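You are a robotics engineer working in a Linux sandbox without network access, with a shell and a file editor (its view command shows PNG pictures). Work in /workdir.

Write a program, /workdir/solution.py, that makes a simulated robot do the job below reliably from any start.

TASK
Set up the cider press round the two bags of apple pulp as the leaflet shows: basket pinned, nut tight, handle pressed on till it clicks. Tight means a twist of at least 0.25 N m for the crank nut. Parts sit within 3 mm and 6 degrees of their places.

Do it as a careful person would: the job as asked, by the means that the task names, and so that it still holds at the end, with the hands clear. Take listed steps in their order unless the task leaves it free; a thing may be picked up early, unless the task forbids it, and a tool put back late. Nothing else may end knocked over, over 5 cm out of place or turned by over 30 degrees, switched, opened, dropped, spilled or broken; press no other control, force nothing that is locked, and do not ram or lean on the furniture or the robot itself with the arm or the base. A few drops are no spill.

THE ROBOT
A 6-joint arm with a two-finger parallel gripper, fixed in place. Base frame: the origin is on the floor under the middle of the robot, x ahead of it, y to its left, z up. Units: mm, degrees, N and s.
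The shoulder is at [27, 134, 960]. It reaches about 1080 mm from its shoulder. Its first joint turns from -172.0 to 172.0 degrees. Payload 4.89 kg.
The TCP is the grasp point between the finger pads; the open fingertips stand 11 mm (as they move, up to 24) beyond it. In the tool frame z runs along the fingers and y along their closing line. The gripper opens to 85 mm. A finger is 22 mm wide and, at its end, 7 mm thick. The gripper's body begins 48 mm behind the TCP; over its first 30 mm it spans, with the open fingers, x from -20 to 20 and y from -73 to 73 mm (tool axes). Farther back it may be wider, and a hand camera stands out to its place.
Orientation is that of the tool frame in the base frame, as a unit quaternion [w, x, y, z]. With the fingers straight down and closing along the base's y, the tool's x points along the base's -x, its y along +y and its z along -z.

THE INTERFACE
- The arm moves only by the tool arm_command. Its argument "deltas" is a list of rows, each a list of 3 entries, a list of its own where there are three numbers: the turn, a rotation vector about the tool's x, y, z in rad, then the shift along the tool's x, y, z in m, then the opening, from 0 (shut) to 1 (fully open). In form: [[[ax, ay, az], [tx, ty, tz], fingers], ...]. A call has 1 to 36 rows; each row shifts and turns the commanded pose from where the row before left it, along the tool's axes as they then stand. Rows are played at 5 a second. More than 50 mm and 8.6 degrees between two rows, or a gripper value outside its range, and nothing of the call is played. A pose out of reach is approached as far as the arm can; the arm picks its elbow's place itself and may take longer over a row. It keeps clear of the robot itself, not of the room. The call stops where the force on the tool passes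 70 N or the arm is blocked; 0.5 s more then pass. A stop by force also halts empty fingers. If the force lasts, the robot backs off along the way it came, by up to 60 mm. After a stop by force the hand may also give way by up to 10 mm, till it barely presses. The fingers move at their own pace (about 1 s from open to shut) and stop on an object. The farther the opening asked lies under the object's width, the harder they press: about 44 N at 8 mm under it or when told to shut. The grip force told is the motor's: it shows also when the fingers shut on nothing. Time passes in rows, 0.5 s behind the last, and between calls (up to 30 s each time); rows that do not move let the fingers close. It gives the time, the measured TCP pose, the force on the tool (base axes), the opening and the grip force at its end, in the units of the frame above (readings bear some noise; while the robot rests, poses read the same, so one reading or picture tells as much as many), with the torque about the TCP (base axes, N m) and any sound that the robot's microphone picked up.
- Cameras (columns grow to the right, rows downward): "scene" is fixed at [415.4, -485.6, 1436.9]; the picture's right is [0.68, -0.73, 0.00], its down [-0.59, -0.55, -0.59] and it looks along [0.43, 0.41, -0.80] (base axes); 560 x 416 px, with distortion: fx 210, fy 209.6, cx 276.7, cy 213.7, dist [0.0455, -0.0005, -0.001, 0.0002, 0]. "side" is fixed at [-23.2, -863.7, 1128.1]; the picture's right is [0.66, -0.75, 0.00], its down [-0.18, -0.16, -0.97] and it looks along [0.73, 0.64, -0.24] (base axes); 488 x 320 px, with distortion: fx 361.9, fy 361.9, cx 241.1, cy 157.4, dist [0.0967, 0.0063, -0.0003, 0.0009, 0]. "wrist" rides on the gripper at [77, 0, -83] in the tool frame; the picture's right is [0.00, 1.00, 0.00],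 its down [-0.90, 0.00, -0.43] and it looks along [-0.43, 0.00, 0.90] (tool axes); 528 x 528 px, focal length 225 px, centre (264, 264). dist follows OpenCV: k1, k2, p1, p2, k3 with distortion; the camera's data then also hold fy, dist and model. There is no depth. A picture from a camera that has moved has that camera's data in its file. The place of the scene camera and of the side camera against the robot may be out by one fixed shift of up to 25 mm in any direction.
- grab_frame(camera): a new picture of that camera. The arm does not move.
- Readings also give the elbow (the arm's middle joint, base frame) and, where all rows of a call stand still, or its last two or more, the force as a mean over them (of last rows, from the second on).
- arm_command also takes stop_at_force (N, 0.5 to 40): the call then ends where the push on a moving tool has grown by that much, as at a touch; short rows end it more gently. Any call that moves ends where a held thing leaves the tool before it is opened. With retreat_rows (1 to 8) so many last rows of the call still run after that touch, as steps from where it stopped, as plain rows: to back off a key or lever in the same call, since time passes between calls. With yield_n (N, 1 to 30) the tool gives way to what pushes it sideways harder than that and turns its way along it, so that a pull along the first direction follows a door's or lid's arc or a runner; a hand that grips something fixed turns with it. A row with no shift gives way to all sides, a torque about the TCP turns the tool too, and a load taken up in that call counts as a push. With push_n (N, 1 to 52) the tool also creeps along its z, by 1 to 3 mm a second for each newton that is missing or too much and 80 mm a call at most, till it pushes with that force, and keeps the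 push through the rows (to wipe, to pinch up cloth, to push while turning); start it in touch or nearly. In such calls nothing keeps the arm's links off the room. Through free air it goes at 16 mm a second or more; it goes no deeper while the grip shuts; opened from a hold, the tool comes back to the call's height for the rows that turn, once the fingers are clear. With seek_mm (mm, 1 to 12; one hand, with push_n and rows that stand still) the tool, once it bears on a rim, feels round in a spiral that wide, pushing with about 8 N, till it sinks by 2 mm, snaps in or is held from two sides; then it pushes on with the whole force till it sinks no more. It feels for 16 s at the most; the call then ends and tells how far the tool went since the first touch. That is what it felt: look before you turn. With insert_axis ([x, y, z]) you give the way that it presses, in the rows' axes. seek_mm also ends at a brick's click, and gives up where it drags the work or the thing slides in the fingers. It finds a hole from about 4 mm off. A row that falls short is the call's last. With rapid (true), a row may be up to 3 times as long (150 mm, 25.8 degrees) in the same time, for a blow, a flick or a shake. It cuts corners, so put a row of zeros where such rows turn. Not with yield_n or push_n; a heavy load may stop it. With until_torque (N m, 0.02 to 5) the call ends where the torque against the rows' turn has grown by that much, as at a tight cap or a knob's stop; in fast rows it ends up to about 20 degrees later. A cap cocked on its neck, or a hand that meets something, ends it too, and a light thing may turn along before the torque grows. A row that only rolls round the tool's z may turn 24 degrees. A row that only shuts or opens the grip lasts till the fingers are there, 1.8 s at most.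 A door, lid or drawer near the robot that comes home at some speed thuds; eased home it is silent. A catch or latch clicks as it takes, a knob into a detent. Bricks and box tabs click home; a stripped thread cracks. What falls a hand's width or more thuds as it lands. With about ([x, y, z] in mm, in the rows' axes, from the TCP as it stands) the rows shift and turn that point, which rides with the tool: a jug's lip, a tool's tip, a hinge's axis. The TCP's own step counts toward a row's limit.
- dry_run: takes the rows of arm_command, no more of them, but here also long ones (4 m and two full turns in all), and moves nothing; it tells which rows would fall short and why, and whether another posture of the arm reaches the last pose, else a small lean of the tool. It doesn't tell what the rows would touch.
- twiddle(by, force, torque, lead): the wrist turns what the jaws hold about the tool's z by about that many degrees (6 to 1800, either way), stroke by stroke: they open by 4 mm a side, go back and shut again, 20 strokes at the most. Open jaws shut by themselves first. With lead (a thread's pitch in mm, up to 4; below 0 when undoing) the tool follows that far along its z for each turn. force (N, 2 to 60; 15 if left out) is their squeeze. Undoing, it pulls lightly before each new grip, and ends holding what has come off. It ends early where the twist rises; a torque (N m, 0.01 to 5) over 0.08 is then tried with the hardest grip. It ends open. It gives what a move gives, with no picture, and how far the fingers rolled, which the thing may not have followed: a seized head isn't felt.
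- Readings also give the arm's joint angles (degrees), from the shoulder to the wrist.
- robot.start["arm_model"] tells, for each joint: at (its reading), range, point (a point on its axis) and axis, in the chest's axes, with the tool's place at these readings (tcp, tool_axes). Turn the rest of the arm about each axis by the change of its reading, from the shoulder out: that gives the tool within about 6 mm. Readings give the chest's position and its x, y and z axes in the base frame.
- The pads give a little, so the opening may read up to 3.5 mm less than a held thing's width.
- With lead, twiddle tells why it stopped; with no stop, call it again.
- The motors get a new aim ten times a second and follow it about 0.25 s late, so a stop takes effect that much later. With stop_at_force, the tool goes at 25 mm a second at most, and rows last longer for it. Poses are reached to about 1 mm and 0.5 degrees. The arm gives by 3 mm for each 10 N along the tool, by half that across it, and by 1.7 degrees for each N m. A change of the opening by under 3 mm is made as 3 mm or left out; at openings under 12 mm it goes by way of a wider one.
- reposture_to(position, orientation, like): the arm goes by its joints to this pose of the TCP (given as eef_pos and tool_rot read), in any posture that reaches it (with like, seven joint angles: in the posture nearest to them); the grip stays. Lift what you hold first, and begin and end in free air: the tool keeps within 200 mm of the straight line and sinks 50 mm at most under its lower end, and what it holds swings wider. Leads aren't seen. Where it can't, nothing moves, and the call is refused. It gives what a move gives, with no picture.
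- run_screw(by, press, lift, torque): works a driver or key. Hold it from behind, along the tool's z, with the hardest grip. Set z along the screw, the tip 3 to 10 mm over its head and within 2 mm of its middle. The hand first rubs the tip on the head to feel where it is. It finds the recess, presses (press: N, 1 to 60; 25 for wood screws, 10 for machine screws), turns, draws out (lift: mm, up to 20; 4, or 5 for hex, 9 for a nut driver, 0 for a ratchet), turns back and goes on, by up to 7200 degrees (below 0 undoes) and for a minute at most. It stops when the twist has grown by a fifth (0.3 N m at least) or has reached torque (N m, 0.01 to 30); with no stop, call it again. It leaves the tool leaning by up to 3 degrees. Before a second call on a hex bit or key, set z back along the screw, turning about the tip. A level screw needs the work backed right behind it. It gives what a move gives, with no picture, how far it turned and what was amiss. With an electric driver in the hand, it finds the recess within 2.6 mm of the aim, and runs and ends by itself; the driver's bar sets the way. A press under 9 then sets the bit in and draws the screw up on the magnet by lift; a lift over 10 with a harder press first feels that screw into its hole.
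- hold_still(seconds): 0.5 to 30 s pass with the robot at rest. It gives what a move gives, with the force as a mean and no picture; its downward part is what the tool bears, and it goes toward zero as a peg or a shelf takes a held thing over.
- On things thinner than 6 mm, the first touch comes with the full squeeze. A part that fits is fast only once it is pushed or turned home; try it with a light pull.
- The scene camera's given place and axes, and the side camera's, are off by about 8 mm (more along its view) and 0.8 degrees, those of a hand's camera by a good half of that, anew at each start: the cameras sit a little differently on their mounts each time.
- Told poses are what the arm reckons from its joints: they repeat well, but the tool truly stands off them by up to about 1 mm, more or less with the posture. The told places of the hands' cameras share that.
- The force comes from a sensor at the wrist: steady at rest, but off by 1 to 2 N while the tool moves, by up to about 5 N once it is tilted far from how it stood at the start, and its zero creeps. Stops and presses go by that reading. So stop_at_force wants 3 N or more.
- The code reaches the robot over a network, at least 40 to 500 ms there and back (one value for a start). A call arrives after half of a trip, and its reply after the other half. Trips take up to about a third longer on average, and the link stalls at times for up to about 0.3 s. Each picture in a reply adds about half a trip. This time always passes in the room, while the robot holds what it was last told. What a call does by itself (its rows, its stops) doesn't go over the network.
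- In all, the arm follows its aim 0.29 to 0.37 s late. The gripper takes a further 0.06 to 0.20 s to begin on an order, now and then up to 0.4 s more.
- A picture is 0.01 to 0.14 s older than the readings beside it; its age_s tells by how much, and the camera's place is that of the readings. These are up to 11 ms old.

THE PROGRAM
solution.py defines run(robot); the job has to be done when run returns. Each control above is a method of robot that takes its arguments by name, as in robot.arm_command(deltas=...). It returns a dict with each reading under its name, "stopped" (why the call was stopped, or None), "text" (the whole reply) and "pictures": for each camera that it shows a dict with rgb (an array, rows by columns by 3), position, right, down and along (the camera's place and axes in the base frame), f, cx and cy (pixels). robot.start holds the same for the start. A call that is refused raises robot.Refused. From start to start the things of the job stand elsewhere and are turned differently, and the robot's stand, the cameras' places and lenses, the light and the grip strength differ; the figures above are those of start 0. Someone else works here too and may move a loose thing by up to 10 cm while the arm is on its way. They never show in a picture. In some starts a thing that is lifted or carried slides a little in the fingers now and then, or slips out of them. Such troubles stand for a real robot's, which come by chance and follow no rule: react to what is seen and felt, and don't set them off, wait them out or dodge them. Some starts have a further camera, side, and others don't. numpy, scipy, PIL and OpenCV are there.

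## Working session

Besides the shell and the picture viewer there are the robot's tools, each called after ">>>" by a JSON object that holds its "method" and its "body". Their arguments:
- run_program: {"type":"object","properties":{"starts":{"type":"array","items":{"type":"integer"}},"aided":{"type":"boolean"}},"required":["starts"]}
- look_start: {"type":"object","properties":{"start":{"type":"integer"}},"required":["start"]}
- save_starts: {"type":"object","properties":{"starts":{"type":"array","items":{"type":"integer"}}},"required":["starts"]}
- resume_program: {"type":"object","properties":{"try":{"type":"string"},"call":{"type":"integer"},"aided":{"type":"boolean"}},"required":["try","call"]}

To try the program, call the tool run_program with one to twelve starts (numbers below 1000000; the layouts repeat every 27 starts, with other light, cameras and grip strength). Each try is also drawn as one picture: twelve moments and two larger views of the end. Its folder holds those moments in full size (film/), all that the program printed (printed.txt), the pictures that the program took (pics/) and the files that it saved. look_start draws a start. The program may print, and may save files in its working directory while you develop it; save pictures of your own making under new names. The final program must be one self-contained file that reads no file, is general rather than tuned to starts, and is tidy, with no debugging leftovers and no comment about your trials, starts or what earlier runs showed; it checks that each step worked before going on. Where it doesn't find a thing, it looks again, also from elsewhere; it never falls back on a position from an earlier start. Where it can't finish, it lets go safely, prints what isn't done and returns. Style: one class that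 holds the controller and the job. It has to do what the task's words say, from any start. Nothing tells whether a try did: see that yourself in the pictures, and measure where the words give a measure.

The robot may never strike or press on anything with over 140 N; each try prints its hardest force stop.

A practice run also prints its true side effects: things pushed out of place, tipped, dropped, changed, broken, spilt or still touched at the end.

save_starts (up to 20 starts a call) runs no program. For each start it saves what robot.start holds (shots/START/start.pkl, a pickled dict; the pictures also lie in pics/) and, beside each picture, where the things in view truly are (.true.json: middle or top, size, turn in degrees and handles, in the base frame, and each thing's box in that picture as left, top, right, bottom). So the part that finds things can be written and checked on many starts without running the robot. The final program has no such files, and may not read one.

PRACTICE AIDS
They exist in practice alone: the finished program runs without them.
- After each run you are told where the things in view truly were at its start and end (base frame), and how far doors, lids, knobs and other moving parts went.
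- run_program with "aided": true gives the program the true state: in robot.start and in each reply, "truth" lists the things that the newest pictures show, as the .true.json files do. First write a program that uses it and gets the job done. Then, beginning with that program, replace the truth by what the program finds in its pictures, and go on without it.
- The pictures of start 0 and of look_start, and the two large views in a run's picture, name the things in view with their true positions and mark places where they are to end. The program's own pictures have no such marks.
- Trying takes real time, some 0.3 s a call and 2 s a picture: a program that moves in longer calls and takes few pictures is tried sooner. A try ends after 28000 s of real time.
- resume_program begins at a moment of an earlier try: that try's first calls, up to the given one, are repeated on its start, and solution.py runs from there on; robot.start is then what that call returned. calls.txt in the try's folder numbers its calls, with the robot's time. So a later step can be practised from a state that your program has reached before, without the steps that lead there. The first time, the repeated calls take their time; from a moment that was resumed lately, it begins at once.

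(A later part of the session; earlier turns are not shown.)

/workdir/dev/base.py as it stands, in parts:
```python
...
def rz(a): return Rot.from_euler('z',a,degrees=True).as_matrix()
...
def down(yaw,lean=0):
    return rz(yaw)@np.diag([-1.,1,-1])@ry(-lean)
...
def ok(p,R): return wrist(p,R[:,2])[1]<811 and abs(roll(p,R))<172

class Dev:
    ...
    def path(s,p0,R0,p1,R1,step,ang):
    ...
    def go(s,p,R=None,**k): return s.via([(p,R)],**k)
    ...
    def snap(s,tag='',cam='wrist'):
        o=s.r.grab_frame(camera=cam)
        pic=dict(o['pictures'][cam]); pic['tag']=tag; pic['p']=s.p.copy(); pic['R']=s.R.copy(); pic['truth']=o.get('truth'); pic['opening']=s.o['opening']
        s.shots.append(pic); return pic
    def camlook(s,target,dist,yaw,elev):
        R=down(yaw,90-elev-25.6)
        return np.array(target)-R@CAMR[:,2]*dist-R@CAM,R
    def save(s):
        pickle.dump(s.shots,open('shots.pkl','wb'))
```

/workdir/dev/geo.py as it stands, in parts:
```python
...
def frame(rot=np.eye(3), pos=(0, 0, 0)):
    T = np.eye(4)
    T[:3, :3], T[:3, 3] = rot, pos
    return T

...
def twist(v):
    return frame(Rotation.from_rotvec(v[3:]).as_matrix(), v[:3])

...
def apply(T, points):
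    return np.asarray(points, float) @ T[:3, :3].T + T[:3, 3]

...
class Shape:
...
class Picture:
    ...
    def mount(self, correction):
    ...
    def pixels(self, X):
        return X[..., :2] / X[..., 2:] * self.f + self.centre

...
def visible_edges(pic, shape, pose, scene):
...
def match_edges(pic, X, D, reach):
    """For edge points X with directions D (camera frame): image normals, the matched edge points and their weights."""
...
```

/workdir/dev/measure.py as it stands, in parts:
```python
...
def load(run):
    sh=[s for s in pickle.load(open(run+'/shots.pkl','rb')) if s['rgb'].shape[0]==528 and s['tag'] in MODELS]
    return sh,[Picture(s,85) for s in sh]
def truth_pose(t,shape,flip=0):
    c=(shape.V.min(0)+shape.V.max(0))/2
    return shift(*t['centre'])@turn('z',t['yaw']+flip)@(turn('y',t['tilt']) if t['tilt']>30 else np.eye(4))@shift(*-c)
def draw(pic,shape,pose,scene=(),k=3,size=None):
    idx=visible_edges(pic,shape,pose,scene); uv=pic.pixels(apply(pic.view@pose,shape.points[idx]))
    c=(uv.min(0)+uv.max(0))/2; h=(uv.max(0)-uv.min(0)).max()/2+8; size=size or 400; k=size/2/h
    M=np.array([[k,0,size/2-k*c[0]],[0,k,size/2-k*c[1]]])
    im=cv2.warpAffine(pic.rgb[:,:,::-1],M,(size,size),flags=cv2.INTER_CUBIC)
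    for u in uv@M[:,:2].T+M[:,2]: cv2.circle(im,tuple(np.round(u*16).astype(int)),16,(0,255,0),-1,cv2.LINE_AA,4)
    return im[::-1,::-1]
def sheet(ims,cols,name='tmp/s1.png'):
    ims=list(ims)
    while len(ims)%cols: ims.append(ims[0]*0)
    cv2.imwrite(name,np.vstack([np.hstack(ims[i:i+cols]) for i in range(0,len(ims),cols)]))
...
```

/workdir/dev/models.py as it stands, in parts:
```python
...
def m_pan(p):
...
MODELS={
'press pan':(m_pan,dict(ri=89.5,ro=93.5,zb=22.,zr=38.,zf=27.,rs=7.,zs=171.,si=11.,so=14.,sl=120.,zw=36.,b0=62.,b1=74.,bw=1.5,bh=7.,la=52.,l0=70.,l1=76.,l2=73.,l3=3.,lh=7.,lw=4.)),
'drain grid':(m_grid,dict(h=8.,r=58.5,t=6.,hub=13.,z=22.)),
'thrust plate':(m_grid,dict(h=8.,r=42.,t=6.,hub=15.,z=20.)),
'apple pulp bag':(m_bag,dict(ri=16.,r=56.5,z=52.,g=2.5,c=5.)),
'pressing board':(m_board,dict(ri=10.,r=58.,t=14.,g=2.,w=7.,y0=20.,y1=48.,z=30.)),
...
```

View /workdir/tmp/s1.png

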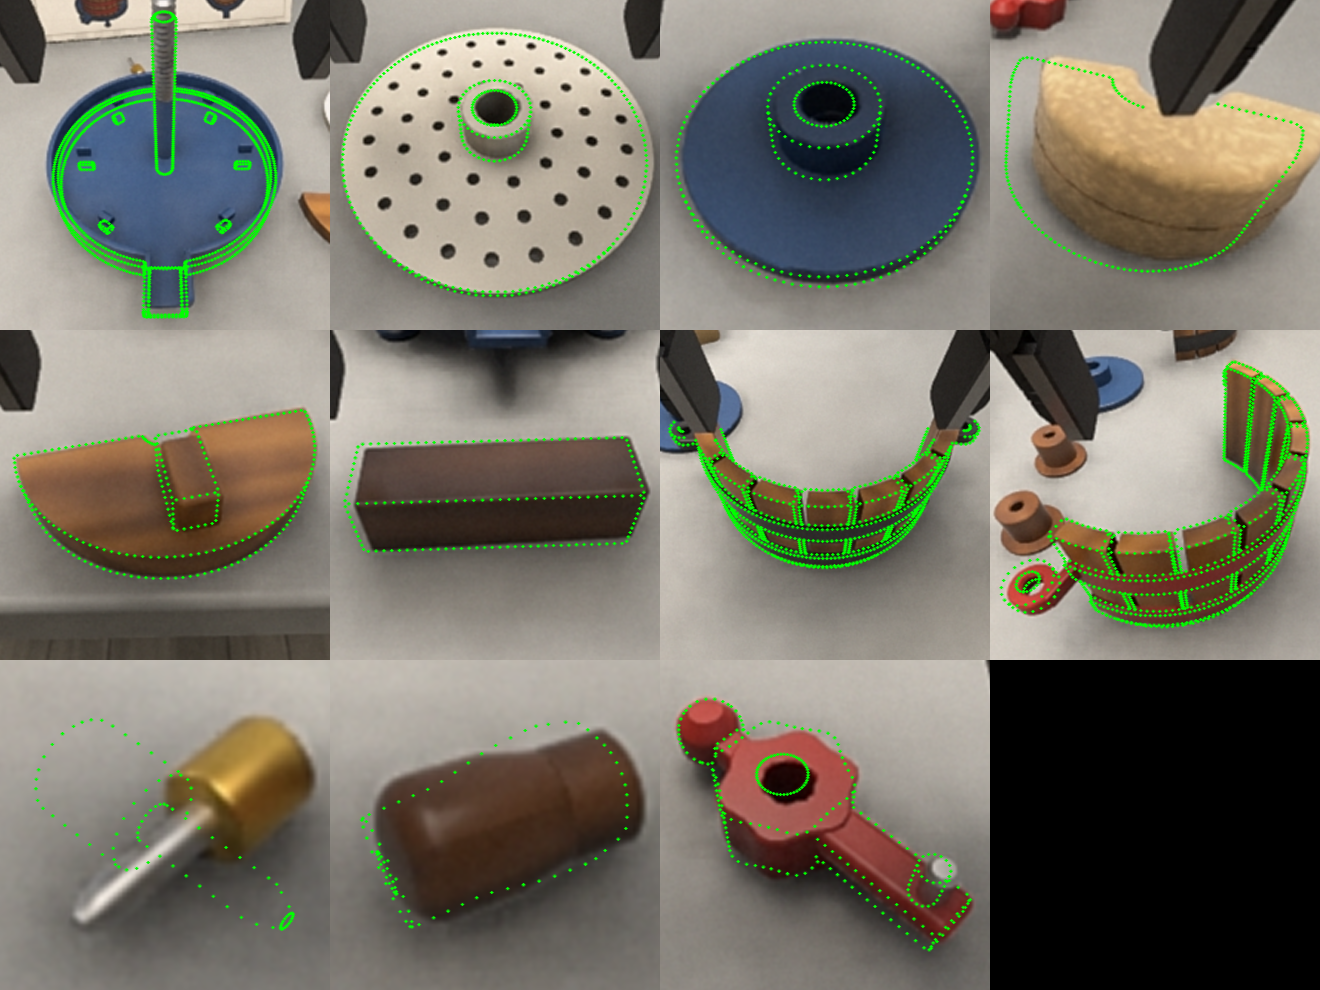

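```bash
cd /workdir; cat > dev/measure2.py <<'E'
import sys; sys.path.insert(0,'dev')
from measure import *
import scipy.sparse as sp
sh,pics=load('runs/007_start9')
P={n:dict(p) for n,(f,p) in MODELS.items()}
for k in ('zb','zr','zf','zw'): P['press pan'][k]+=15
P['crank nut'].update(px=50,pz=32,z=22,a0=12,a1=21,bz=16)
objs={}
for name,(fn,p) in MODELS.items():
    S=Shape(fn(P[name])); I=[i for i,s in enumerate(sh) if s['tag']==name]
    t=min([t for t in sh[I[-1]]['truth'] if t['name']==name],key=lambda t:np.linalg.norm(t['centre']-sh[I[0]]['p']))
    if name=='apple pulp bag': t=dict(t,centre=[540,-502,761],yaw=67); I=I[2:]
    T=truth_pose(t,S)
    if t['tilt']>30:
        best=None
        for fl in range(0,360,10):
            T=truth_pose(t,S,fl); sc=0
            for i in I:
                idx=visible_edges(pics[i],S,T,[]); M=pics[i].view@T
                if len(idx): sc+=match_edges(pics[i],apply(M,S.points[idx]),S.tangents[idx]@M[:3,:3].T,3)[2].mean()
            if best is None or sc>best[0]: best=(sc,T,fl)
        T=best[1]; print(name,best[2])
    objs[name]=[T,I,t]
def step(names,reach,C,cam=True,dims=True):
    cols=6; blocks=[]; prior=[1e-2]*3+[1e2]*3 if cam else [1e9]*6
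    for name in names:
        T,I,t=objs[name]; fn=MODELS[name][0]; p=P[name]; S=Shape(fn(p),spacing=1.5); keys=list(p) if dims else []
        dP=[(Shape(fn(dict(p,**{k:p[k]+.01})),like=S).points-S.points)/.01 for k in keys]
        lying=t['tilt']>30
        for i in I:
            pic=pics[i]; idx=visible_edges(pic,S,T,[])
            if not len(idx): continue
            M=pic.view@T; X=apply(M,S.points[idx]); n,uv,w=match_edges(pic,X,S.tangents[idx]@M[:3,:3].T,reach)
            r=np.sum(n*(uv-pic.pixels(X)),1); w=w/(1+(r/(reach/4))**2)
            g=np.c_[n,-np.sum(n*X[:,:2],1)/X[:,2]]*pic.f/X[:,2:]
            gw=g@pic.pose[:3,:3].T; Xw=apply(T,S.points[idx])-T[:3,3]
            Jo=np.c_[gw,np.cross(Xw,gw)]; Jd=np.array([np.sum(gw*(d[idx]@T[:3,:3].T),1) for d in dP]).T.reshape(len(idx),-1)
            blocks.append((cols,-np.c_[g,np.cross(X,g)],np.c_[Jo,Jd],r,w))
        objs[name]=[T,I,t]; objs[name].append((cols,keys)); cols+=6+len(keys)
        prior+=[1e-2,1e-2,1 if lying else 1e9,1e3 if lying else 1e9,1e3 if lying else 1e9,1e9 if name in('drain grid','thrust plate') else 1]+[8.]*len(keys)
    H=np.diag(prior).astype(float); b=np.zeros(cols); rs=[]
    for c,Jc,Jo,r,w in blocks:
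        J=np.c_[Jc,Jo]; ix=np.r_[0:6,c:c+Jo.shape[1]]; H[np.ix_(ix,ix)]+=J.T@(J*w[:,None]); b[ix]+=J.T@(w*r); rs.append(np.abs(r[w>.2]))
    x=np.linalg.solve(H,b)
    for name in names:
        c,keys=objs[name].pop(); T=objs[name][0]; d=twist(x[c:c+6]); objs[name][0]=frame(d[:3,:3]@T[:3,:3],T[:3,3]+d[:3,3])
        for k,v in zip(keys,x[c+6:]): P[name][k]+=v
    if cam:
        C=C@twist(x[:6])
        for p in pics: p.mount(C)
    return C,np.median(np.concatenate(rs))
for n,o in objs.items():
    if o[2]['tilt']<30: o[0][2,3]=735
C=np.eye(4); A=['drain grid','thrust plate','pressing board','press block']
for reach,dims in [(8,0),(6,0),(4,0),(3,1),(3,1),(2,1),(2,1)]:
    C,e=step(A,reach,C,True,dims)
print(C[:3,3],np.degrees(Rotation.from_matrix(C[:3,:3]).as_rotvec()),e)
B=[n for n in objs if n not in A]
for reach,dims in [(8,0),(6,0),(6,1),(5,1),(4,1),(4,1),(3,1),(3,1),(3,1),(2,1),(2,1),(2,1)]:
    C,e=step(B,reach,C,False,dims)
for i in range(4): C,e=step(list(objs),2,C,True,True)
print(C[:3,3],np.degrees(Rotation.from_matrix(C[:3,:3]).as_rotvec()),e)
ims=[]
for n,(T,I,t) in objs.items():
    S=Shape(MODELS[n][0](P[n])); print(n,{k:round(float(v),1) for k,v in P[n].items()})
    print('   centre',apply(T,(S.V.min(0)+S.V.max(0))/2),t['centre'],'size',S.V.max(0)-S.V.min(0),t['size'],'yaw %.1f'%np.degrees(np.arctan2(T[1,0],T[0,0])),t['yaw'],T[:3,2])
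    for i in ([I[1],I[-1]] if n in('press pan','crank nut','red basket half','black basket half','apple pulp bag') else [I[2]]): ims.append(draw(pics[i],S,T,size=450))
sheet(ims,4); pickle.dump((P,objs,C),open('tmp/fit.pkl','wb'))
E
time python3 dev/measure2.py
```

```text
basket pin 270
crank handle 180
[2.8  0.32 1.39] [ 0.14 -0.63  0.95] 0.24003937129902125
[2.76 0.28 0.58] [ 0.06 -0.6   0.98] 0.23480648709107962
press pan {'ri': 89.7, 'ro': 93.7, 'zb': 36.4, 'zr': 47.8, 'zf': 47.7, 'rs': 6.8, 'zs': 171.5, 'si': 11.6, 'so': 14.9, 'sl': 119.6, 'zw': 45.8, 'b0': 60.6, 'b1': 71.5, 'bw': 1.3, 'bh': -1.0, 'la': 55.0, 'l0': 71.9, 'l1': 77.0, 'l2': 73.5, 'l3': 0.3, 'lh': -1.4, 'lw': 4.9}
   centre [687.43 -50.32 838.96] [687.0, -50.0, 820.0] size [187.38 213.35 135.16] [187.0, 214.0, 171.0] yaw -90.0 -90.0 [-0. -0.  1.]
drain grid {'h': 7.8, 'r': 58.8, 't': 8.3, 'hub': 13.0, 'z': 21.7}
   centre [ 762.96 -276.06  745.86] [763.0, -276.0, 746.0] size [117.7  117.7   21.72] [117.0, 117.0, 22.0] yaw 103.0 103.0 [-0.  0.  1.]
thrust plate {'h': 8.1, 'r': 41.9, 't': 6.9, 'hub': 14.8, 'z': 19.8}
   centre [680.76 294.72 744.92] [680.0, 295.0, 745.0] size [83.86 83.86 19.84] [84.0, 84.0, 20.0] yaw -90.0 -90.0 [0. 0. 1.]
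apple pulp bag {'ri': 15.8, 'r': 55.6, 'z': 50.9, 'g': 1.7, 'c': 3.3}
   centre [ 539.49 -503.01  760.46] [540, -502, 761] size [111.2   53.95  50.91] [113.0, 54.0, 52.0] yaw 68.5 67 [-0.  0.  1.]
pressing board {'ri': 9.4, 'r': 58.0, 't': 13.8, 'g': 2.0, 'w': 6.3, 'y0': 22.3, 'y1': 49.5, 'z': 29.0}
   centre [ 478.84 -220.84  749.48] [478.0, -221.0, 750.0] size [115.88  55.98  28.96] [116.0, 56.0, 30.0] yaw 103.1 103.0 [-0. -0.  1.]
press block {'w': 11.7, 'l': 41.5, 'z': 23.5}
   centre [528.56 -46.72 746.76] [528.0, -46.0, 747.0] size [23.39 83.07 23.51] [24.0, 84.0, 24.0] yaw -177.7 -178.0 [-0. -0.  1.]
black basket half {'ri': 60.3, 'ro': 68.1, 'z': 69.9, 'da': 19.7, 'wa': 8.4, 'rh': 70.1, 'h0': 8.9, 'h1': 24.0, 'h2': 40.1, 'h3': 54.0, 'ha': 3.0, 'e0': 3.6, 'e1': 8.6, 'ex': 82.2, 'z0': 40.4, 'z1': 46.5}
   centre [790.65 199.85 769.97] [790.0, 200.0, 770.0] size [181.54  78.62  69.95] [181.0, 79.0, 70.0] yaw -179.9 -180.0 [ 0. -0.  1.]
red basket half {'ri': 60.4, 'ro': 68.1, 'z': 69.7, 'da': 19.6, 'wa': 8.5, 'rh': 70.1, 'h0': 5.9, 'h1': 23.9, 'h2': 39.7, 'h3': 53.9, 'ha': 3.0, 'e0': 3.6, 'e1': 8.5, 'ex': 82.3, 'z0': 48.2, 'z1': 54.6}
   centre [519.94 190.3  769.84] [519.0, 191.0, 770.0] size [181.55  78.54  69.68] [181.0, 79.0, 70.0] yaw 150.0 150.0 [ 0. -0.  1.]
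basket pin {'rs': 2.3, 'tp': 4.1, 'zs': 23.1, 'r': 7.3, 'z': 38.7}
   centre [510.85 352.26 742.36] [510.0, 353.0, 743.0] size [14.51 14.51 38.74] [15.0, 15.0, 39.0] yaw -109.5 46.0 [ 0.74 -0.67  0.01]
crank handle {'h': 4.4, 'r0': 9.0, 'r1': 9.3, 'z1': 12.8, 'r2': 11.1, 'z2': 22.0, 'r3': 11.2, 'z3': 30.6, 'r4': 10.8, 'r5': 7.9, 'z': 37.7}
   centre [544.1   68.86 746.44] [544.0, 69.0, 746.0] size [22.48 22.48 37.67] [23.0, 23.0, 38.0] yaw 125.9 -63.0 [-0.45  0.89  0.1 ]
crank nut {'rf': 19.5, 'rl': 16.9, 'pw': 0.9, 'h': 7.3, 'z': 20.0, 'al': 55.7, 'aw': 6.5, 'a0': 12.4, 'a1': 17.9, 'pr': 3.2, 'pz': 30.4, 'px': 48.1, 'bx': 32.9, 'br': 10.0, 'bz': 15.1, 'cw': 5.0}
   centre [ 715.46 -476.44  750.19] [716.0, -476.0, 750.0] size [98.58 35.28 30.37] [98.0, 40.0, 31.0] yaw -44.8 -45.0 [0. 0. 1.]
real	0m12.668s
user	0m19.131s
sys	0m0.581s
```

View /workdir/tmp/s1.png

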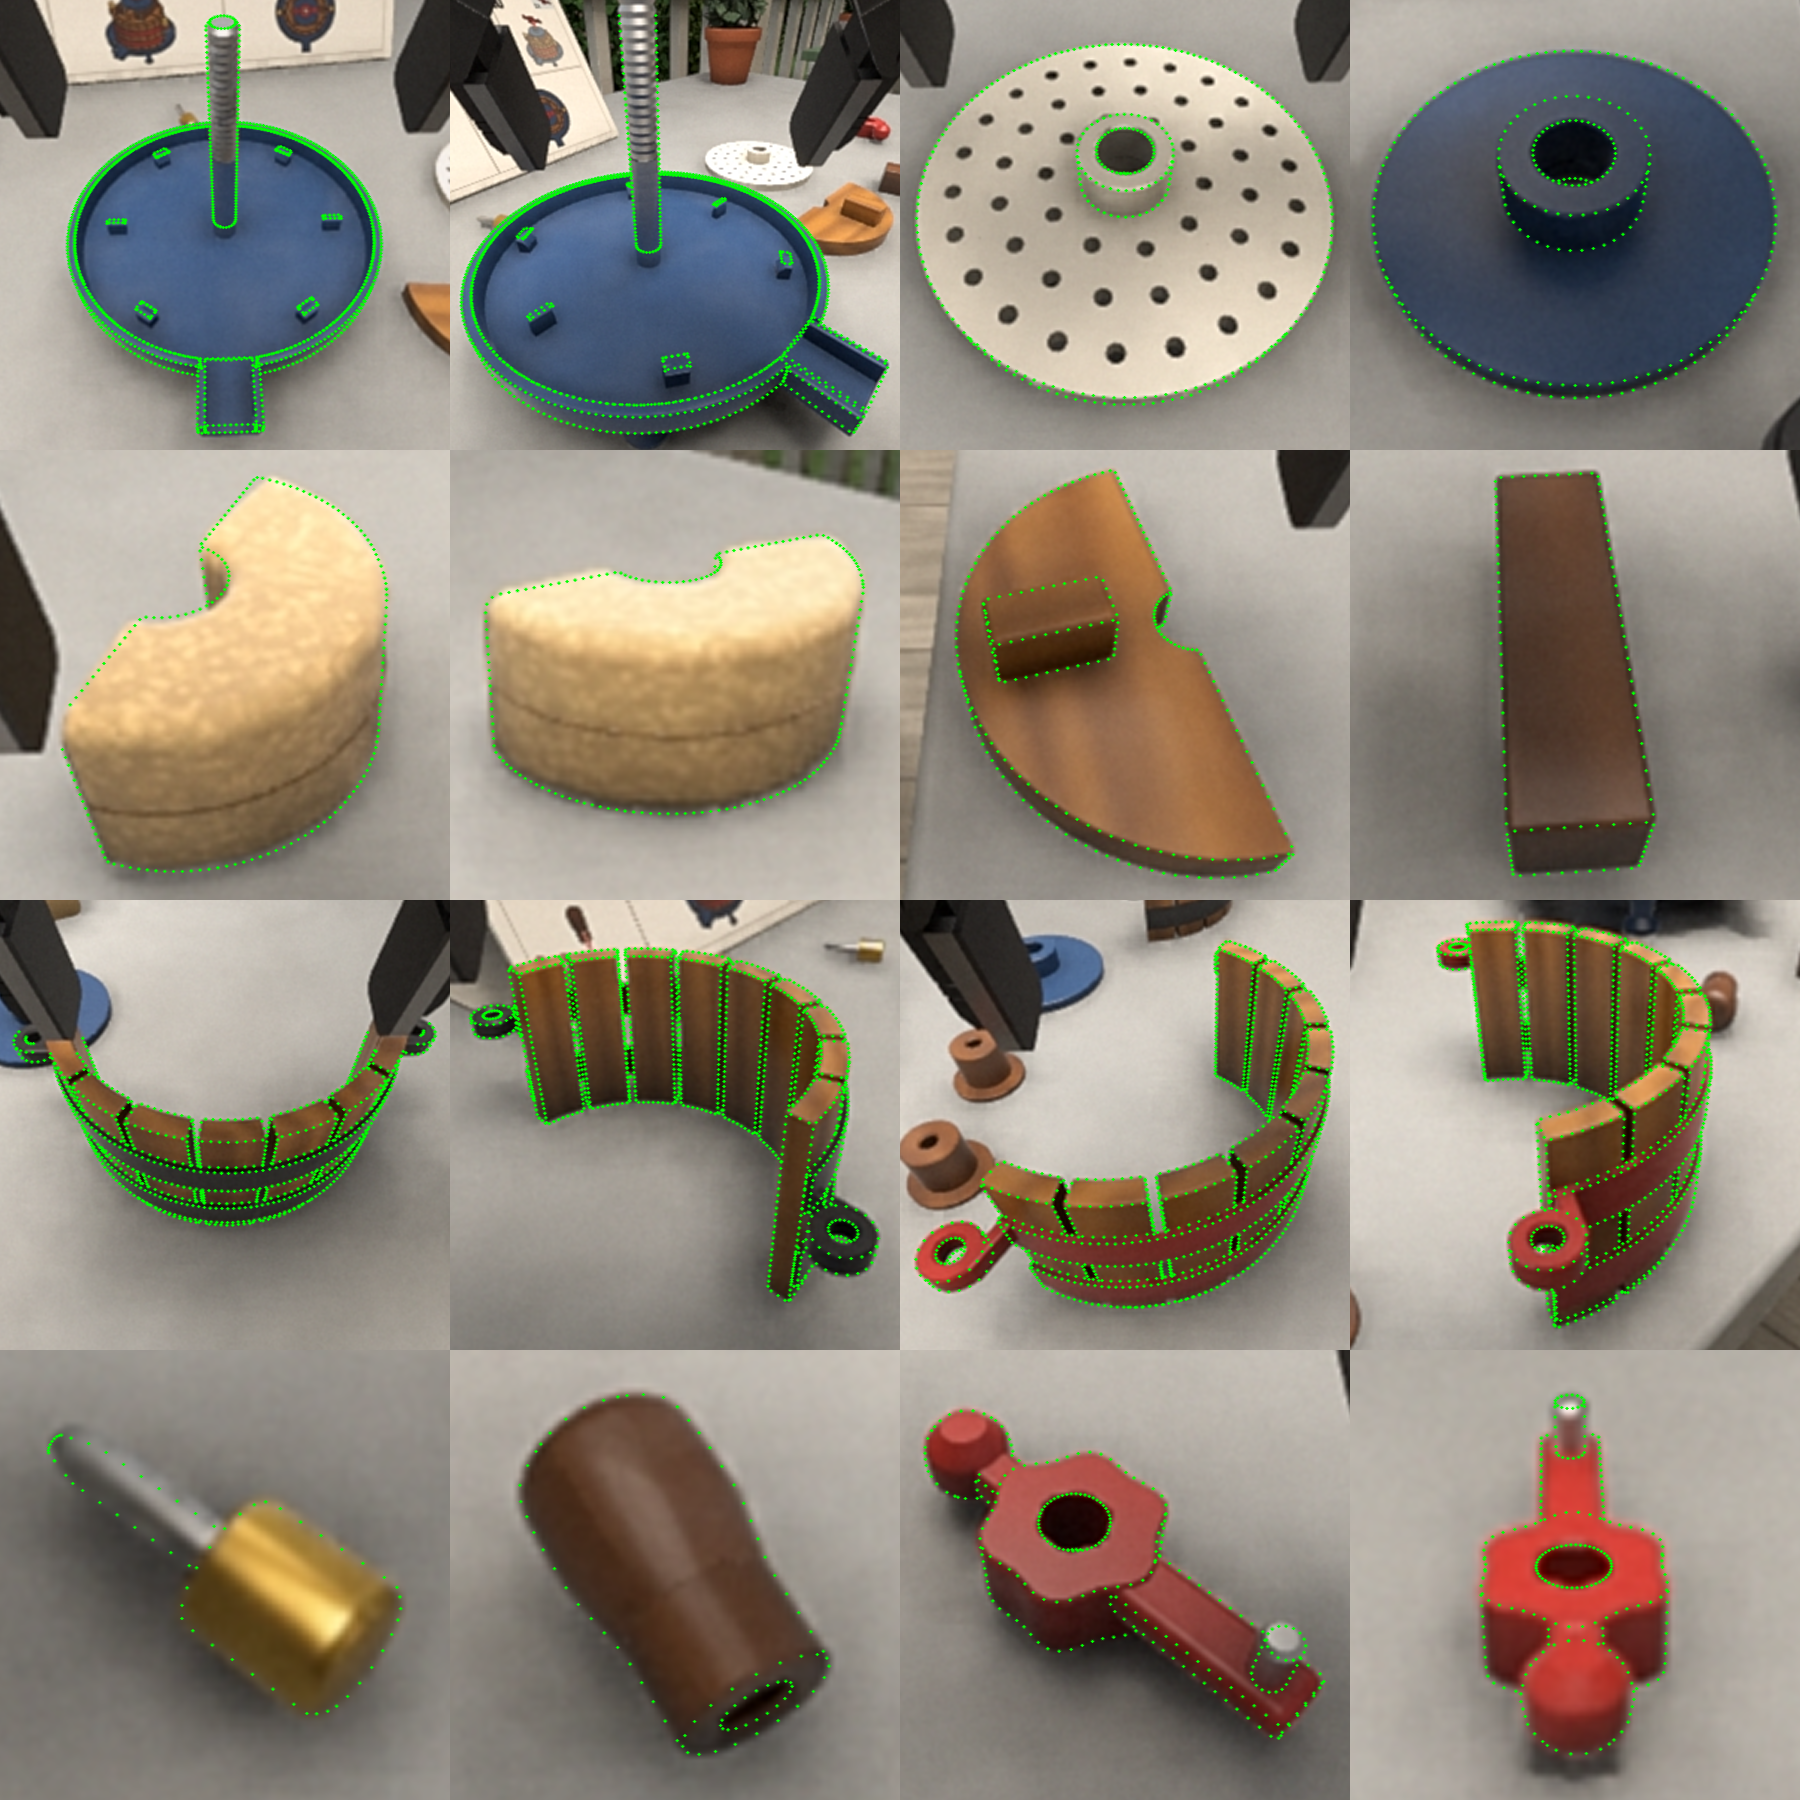

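```bash
cd /workdir; sed -i "s/^for k in ('zb','zr','zf','zw').*/P['press pan'].update(zb=34,zr=48,zf=38,zw=46,lh=8,bh=8,la=55,l0=70.5,l1=77,l2=73.5,l3=4,lw=5,b0=60.5,b1=71.5,zs=171)/; s/^P\['crank nut'\].update.*/P['crank nut'].update(px=48,pz=31,z=20,a0=10,a1=18,bz=15,rf=20,rl=17,pw=1,bx=33,al=56)/" dev/measure2.py; python3 dev/measure2.py | grep -A1 -E "^(press pan|crank nut)"; python3 - <<'E'
import sys; sys.path.insert(0,'dev')
from measure import *
P,objs,C=pickle.load(open('tmp/fit.pkl','rb'))
sh,pics=load('runs/007_start9')
for p in pics: p.mount(C)
T,I,t=objs['press pan']; S=Shape(m_pan(P['press pan']))
def zoom(pic,X,h,pts,size=400):
    c=pic.pixels(apply(pic.view,X)); k=size/2/h
    M=np.array([[k,0,size/2-k*c[0]],[0,k,size/2-k*c[1]]])
    im=cv2.warpAffine(pic.rgb[:,:,::-1],M,(size,size),flags=cv2.INTER_CUBIC); im=(255*(im/255.)**.55).astype(np.uint8)
    if pts:
        idx=visible_edges(pic,S,T,[]); uv=pic.pixels(apply(pic.view@T,S.points[idx]))
        for u in uv@M[:,:2].T+M[:,2]: cv2.circle(im,tuple(np.round(u*16).astype(int)),24,(0,255,0),-1,cv2.LINE_AA,4)
    return im[::-1,::-1]
ims=[zoom(pics[I[-1]],apply(T,(-42,-60,42)),22,1),zoom(pics[I[-1]],apply(T,(-66,0,42)),22,1),zoom(pics[I[-1]],apply(T,(42,-60,42)),22,1),zoom(pics[I[-1]],apply(T,(0,0,125)),60,0)]
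# leaflet top view, rectified by its circle
s=pickle.load(open('runs/005_start20/shots.pkl','rb'))
im=s[8]['rgb'][::-1,::-1,::-1][265:410,193:338]; im=cv2.resize(im,(800,800),interpolation=cv2.INTER_CUBIC); im=(255*np.clip(im/120.,0,1)**.7).astype(np.uint8)
im2=s[9]['rgb'][::-1,::-1,::-1][255:400,193:338]; im2=cv2.resize(im2,(800,800),interpolation=cv2.INTER_CUBIC); im2=(255*np.clip(im2/120.,0,1)**.7).astype(np.uint8)
cv2.imwrite('tmp/s1.png',np.vstack([np.hstack(ims),np.hstack([im,im2])]))
E
```

```text
press pan {'ri': 88.1, 'ro': 93.2, 'zb': 35.0, 'zr': 48.6, 'zf': 35.0, 'rs': 6.8, 'zs': 171.1, 'si': 12.1, 'so': 15.2, 'sl': 119.5, 'zw': 44.8, 'b0': 60.7, 'b1': 72.2, 'bw': 0.3, 'bh': 8.9, 'la': 55.0, 'l0': 71.5, 'l1': 77.5, 'l2': 73.9, 'l3': 6.6, 'lh': 9.8, 'lw': 4.8}
   centre [687.14 -50.29 838.06] [687.0, -50.0, 820.0] size [186.32 212.7  136.15] [187.0, 214.0, 171.0] yaw -90.0 -90.0 [-0. -0.  1.]
--
crank nut {'rf': 19.5, 'rl': 16.9, 'pw': 0.9, 'h': 7.3, 'z': 19.8, 'al': 55.5, 'aw': 6.5, 'a0': 12.3, 'a1': 17.7, 'pr': 2.7, 'pz': 31.3, 'px': 47.1, 'bx': 32.8, 'br': 10.0, 'bz': 15.0, 'cw': 5.0}
   centre [ 715.45 -476.45  750.64] [716.0, -476.0, 750.0] size [98.22 35.17 31.27] [98.0, 40.0, 31.0] yaw -44.8 -45.0 [0. 0. 1.]
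```

View /workdir/tmp/s1.png

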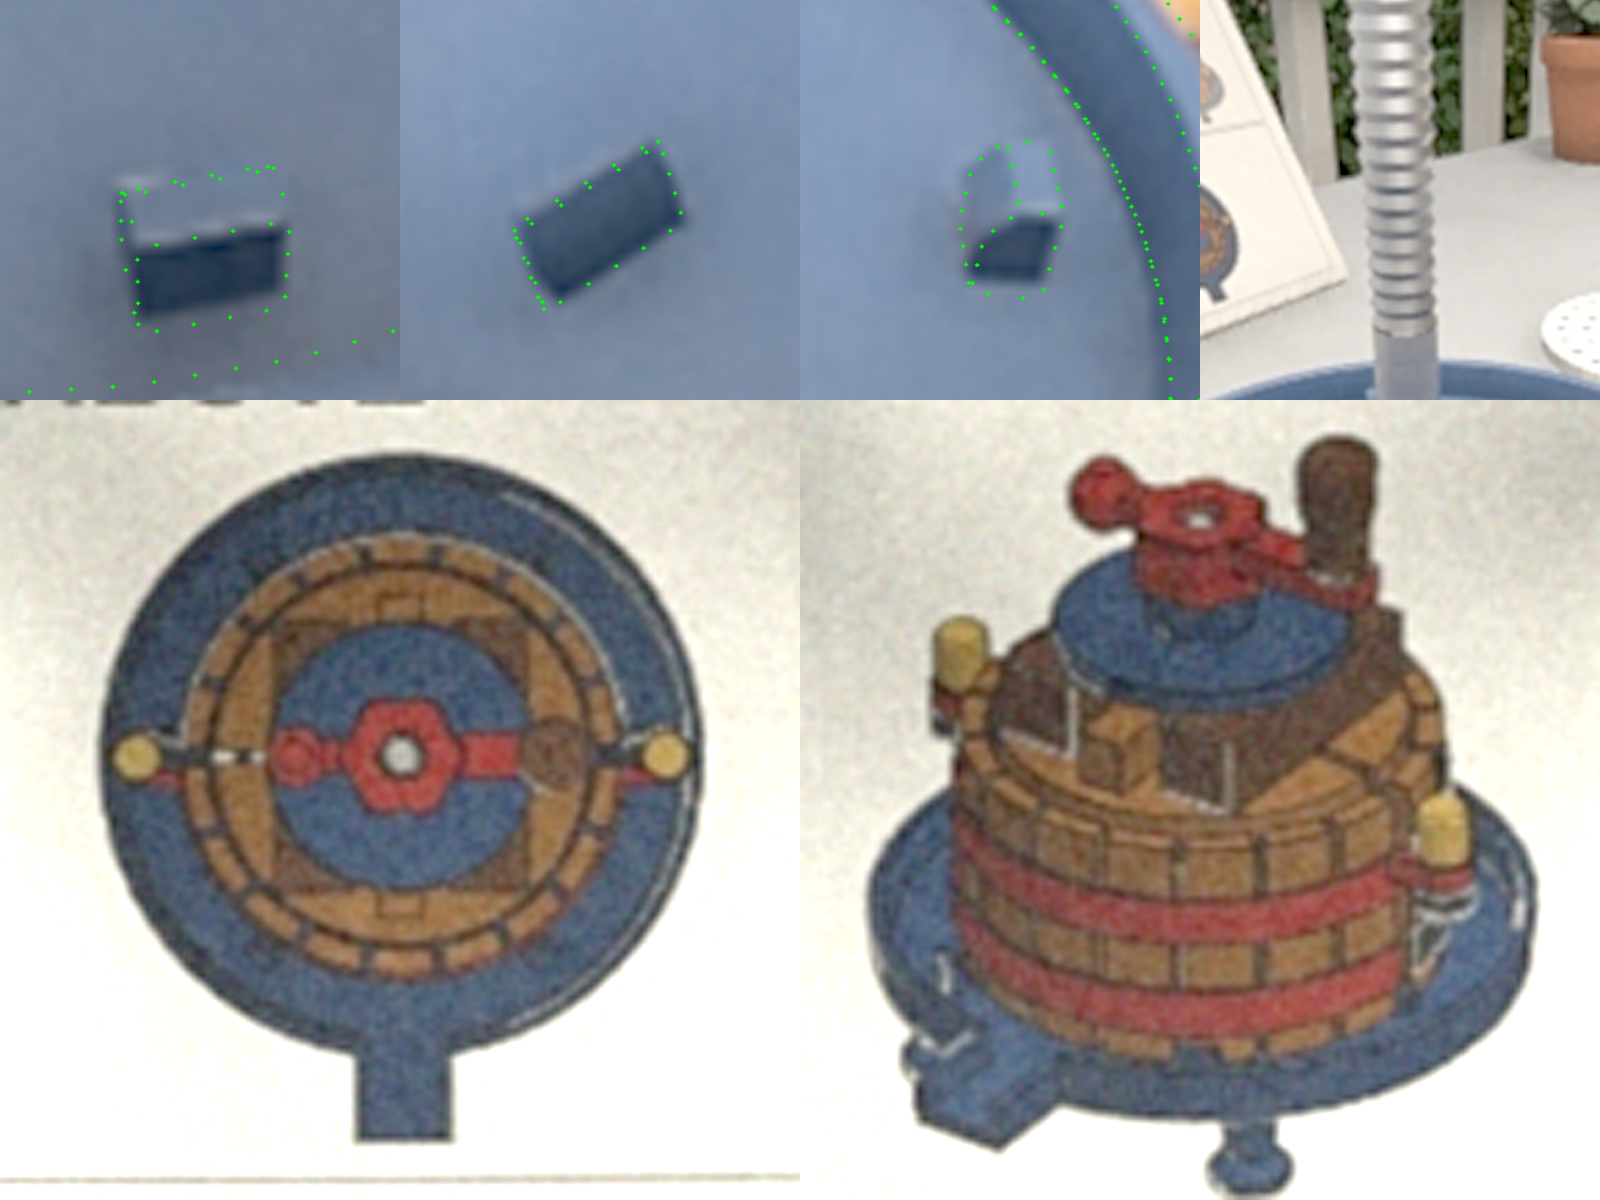

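```bash
cd /workdir
cat > dev/e4.py <<'E'
def run(robot):
    d=Dev(robot); d.v=False
    def view(b,r,z):
        p=np.array([60,0,z])+rz(b)@[r,0,0]; d.go(p,down(b)); d.snap('s%d'%b)
    b0=np.degrees(np.arctan2(d.p[1],d.p[0]-60))
    d.go([d.p[0],d.p[1],1130])
    for b in ((-45,0,45) if b0<0 else (45,0,-45)): view(b,600,1130)
    pan=[t for s in d.shots for t in s['truth'] if t['name']=='press pan'][0]
    c=np.array(pan['centre'])+rz(pan['yaw'])@[0,13.5,0]; bp=np.degrees(np.arctan2(c[1],c[0]-60))
    for k in ((42,21,0,-21,-42) if b>0 else (-42,-21,0,21,42)): view(bp+k,760 if k else 700,1060)
    for yaw,elev in [(-120,70),(-60,48),(0,85),(60,48),(120,70)]:
        for dist in (230,260,290):
            p,R=d.camlook([c[0],c[1],790],dist,bp+yaw,elev)
            if p[2]>945: break
        if ok(p,R): d.go(p,R); d.snap('pan')
    d.save()
E
cat dev/base.py dev/e4.py > solution.py
```

```text
(no output)
```

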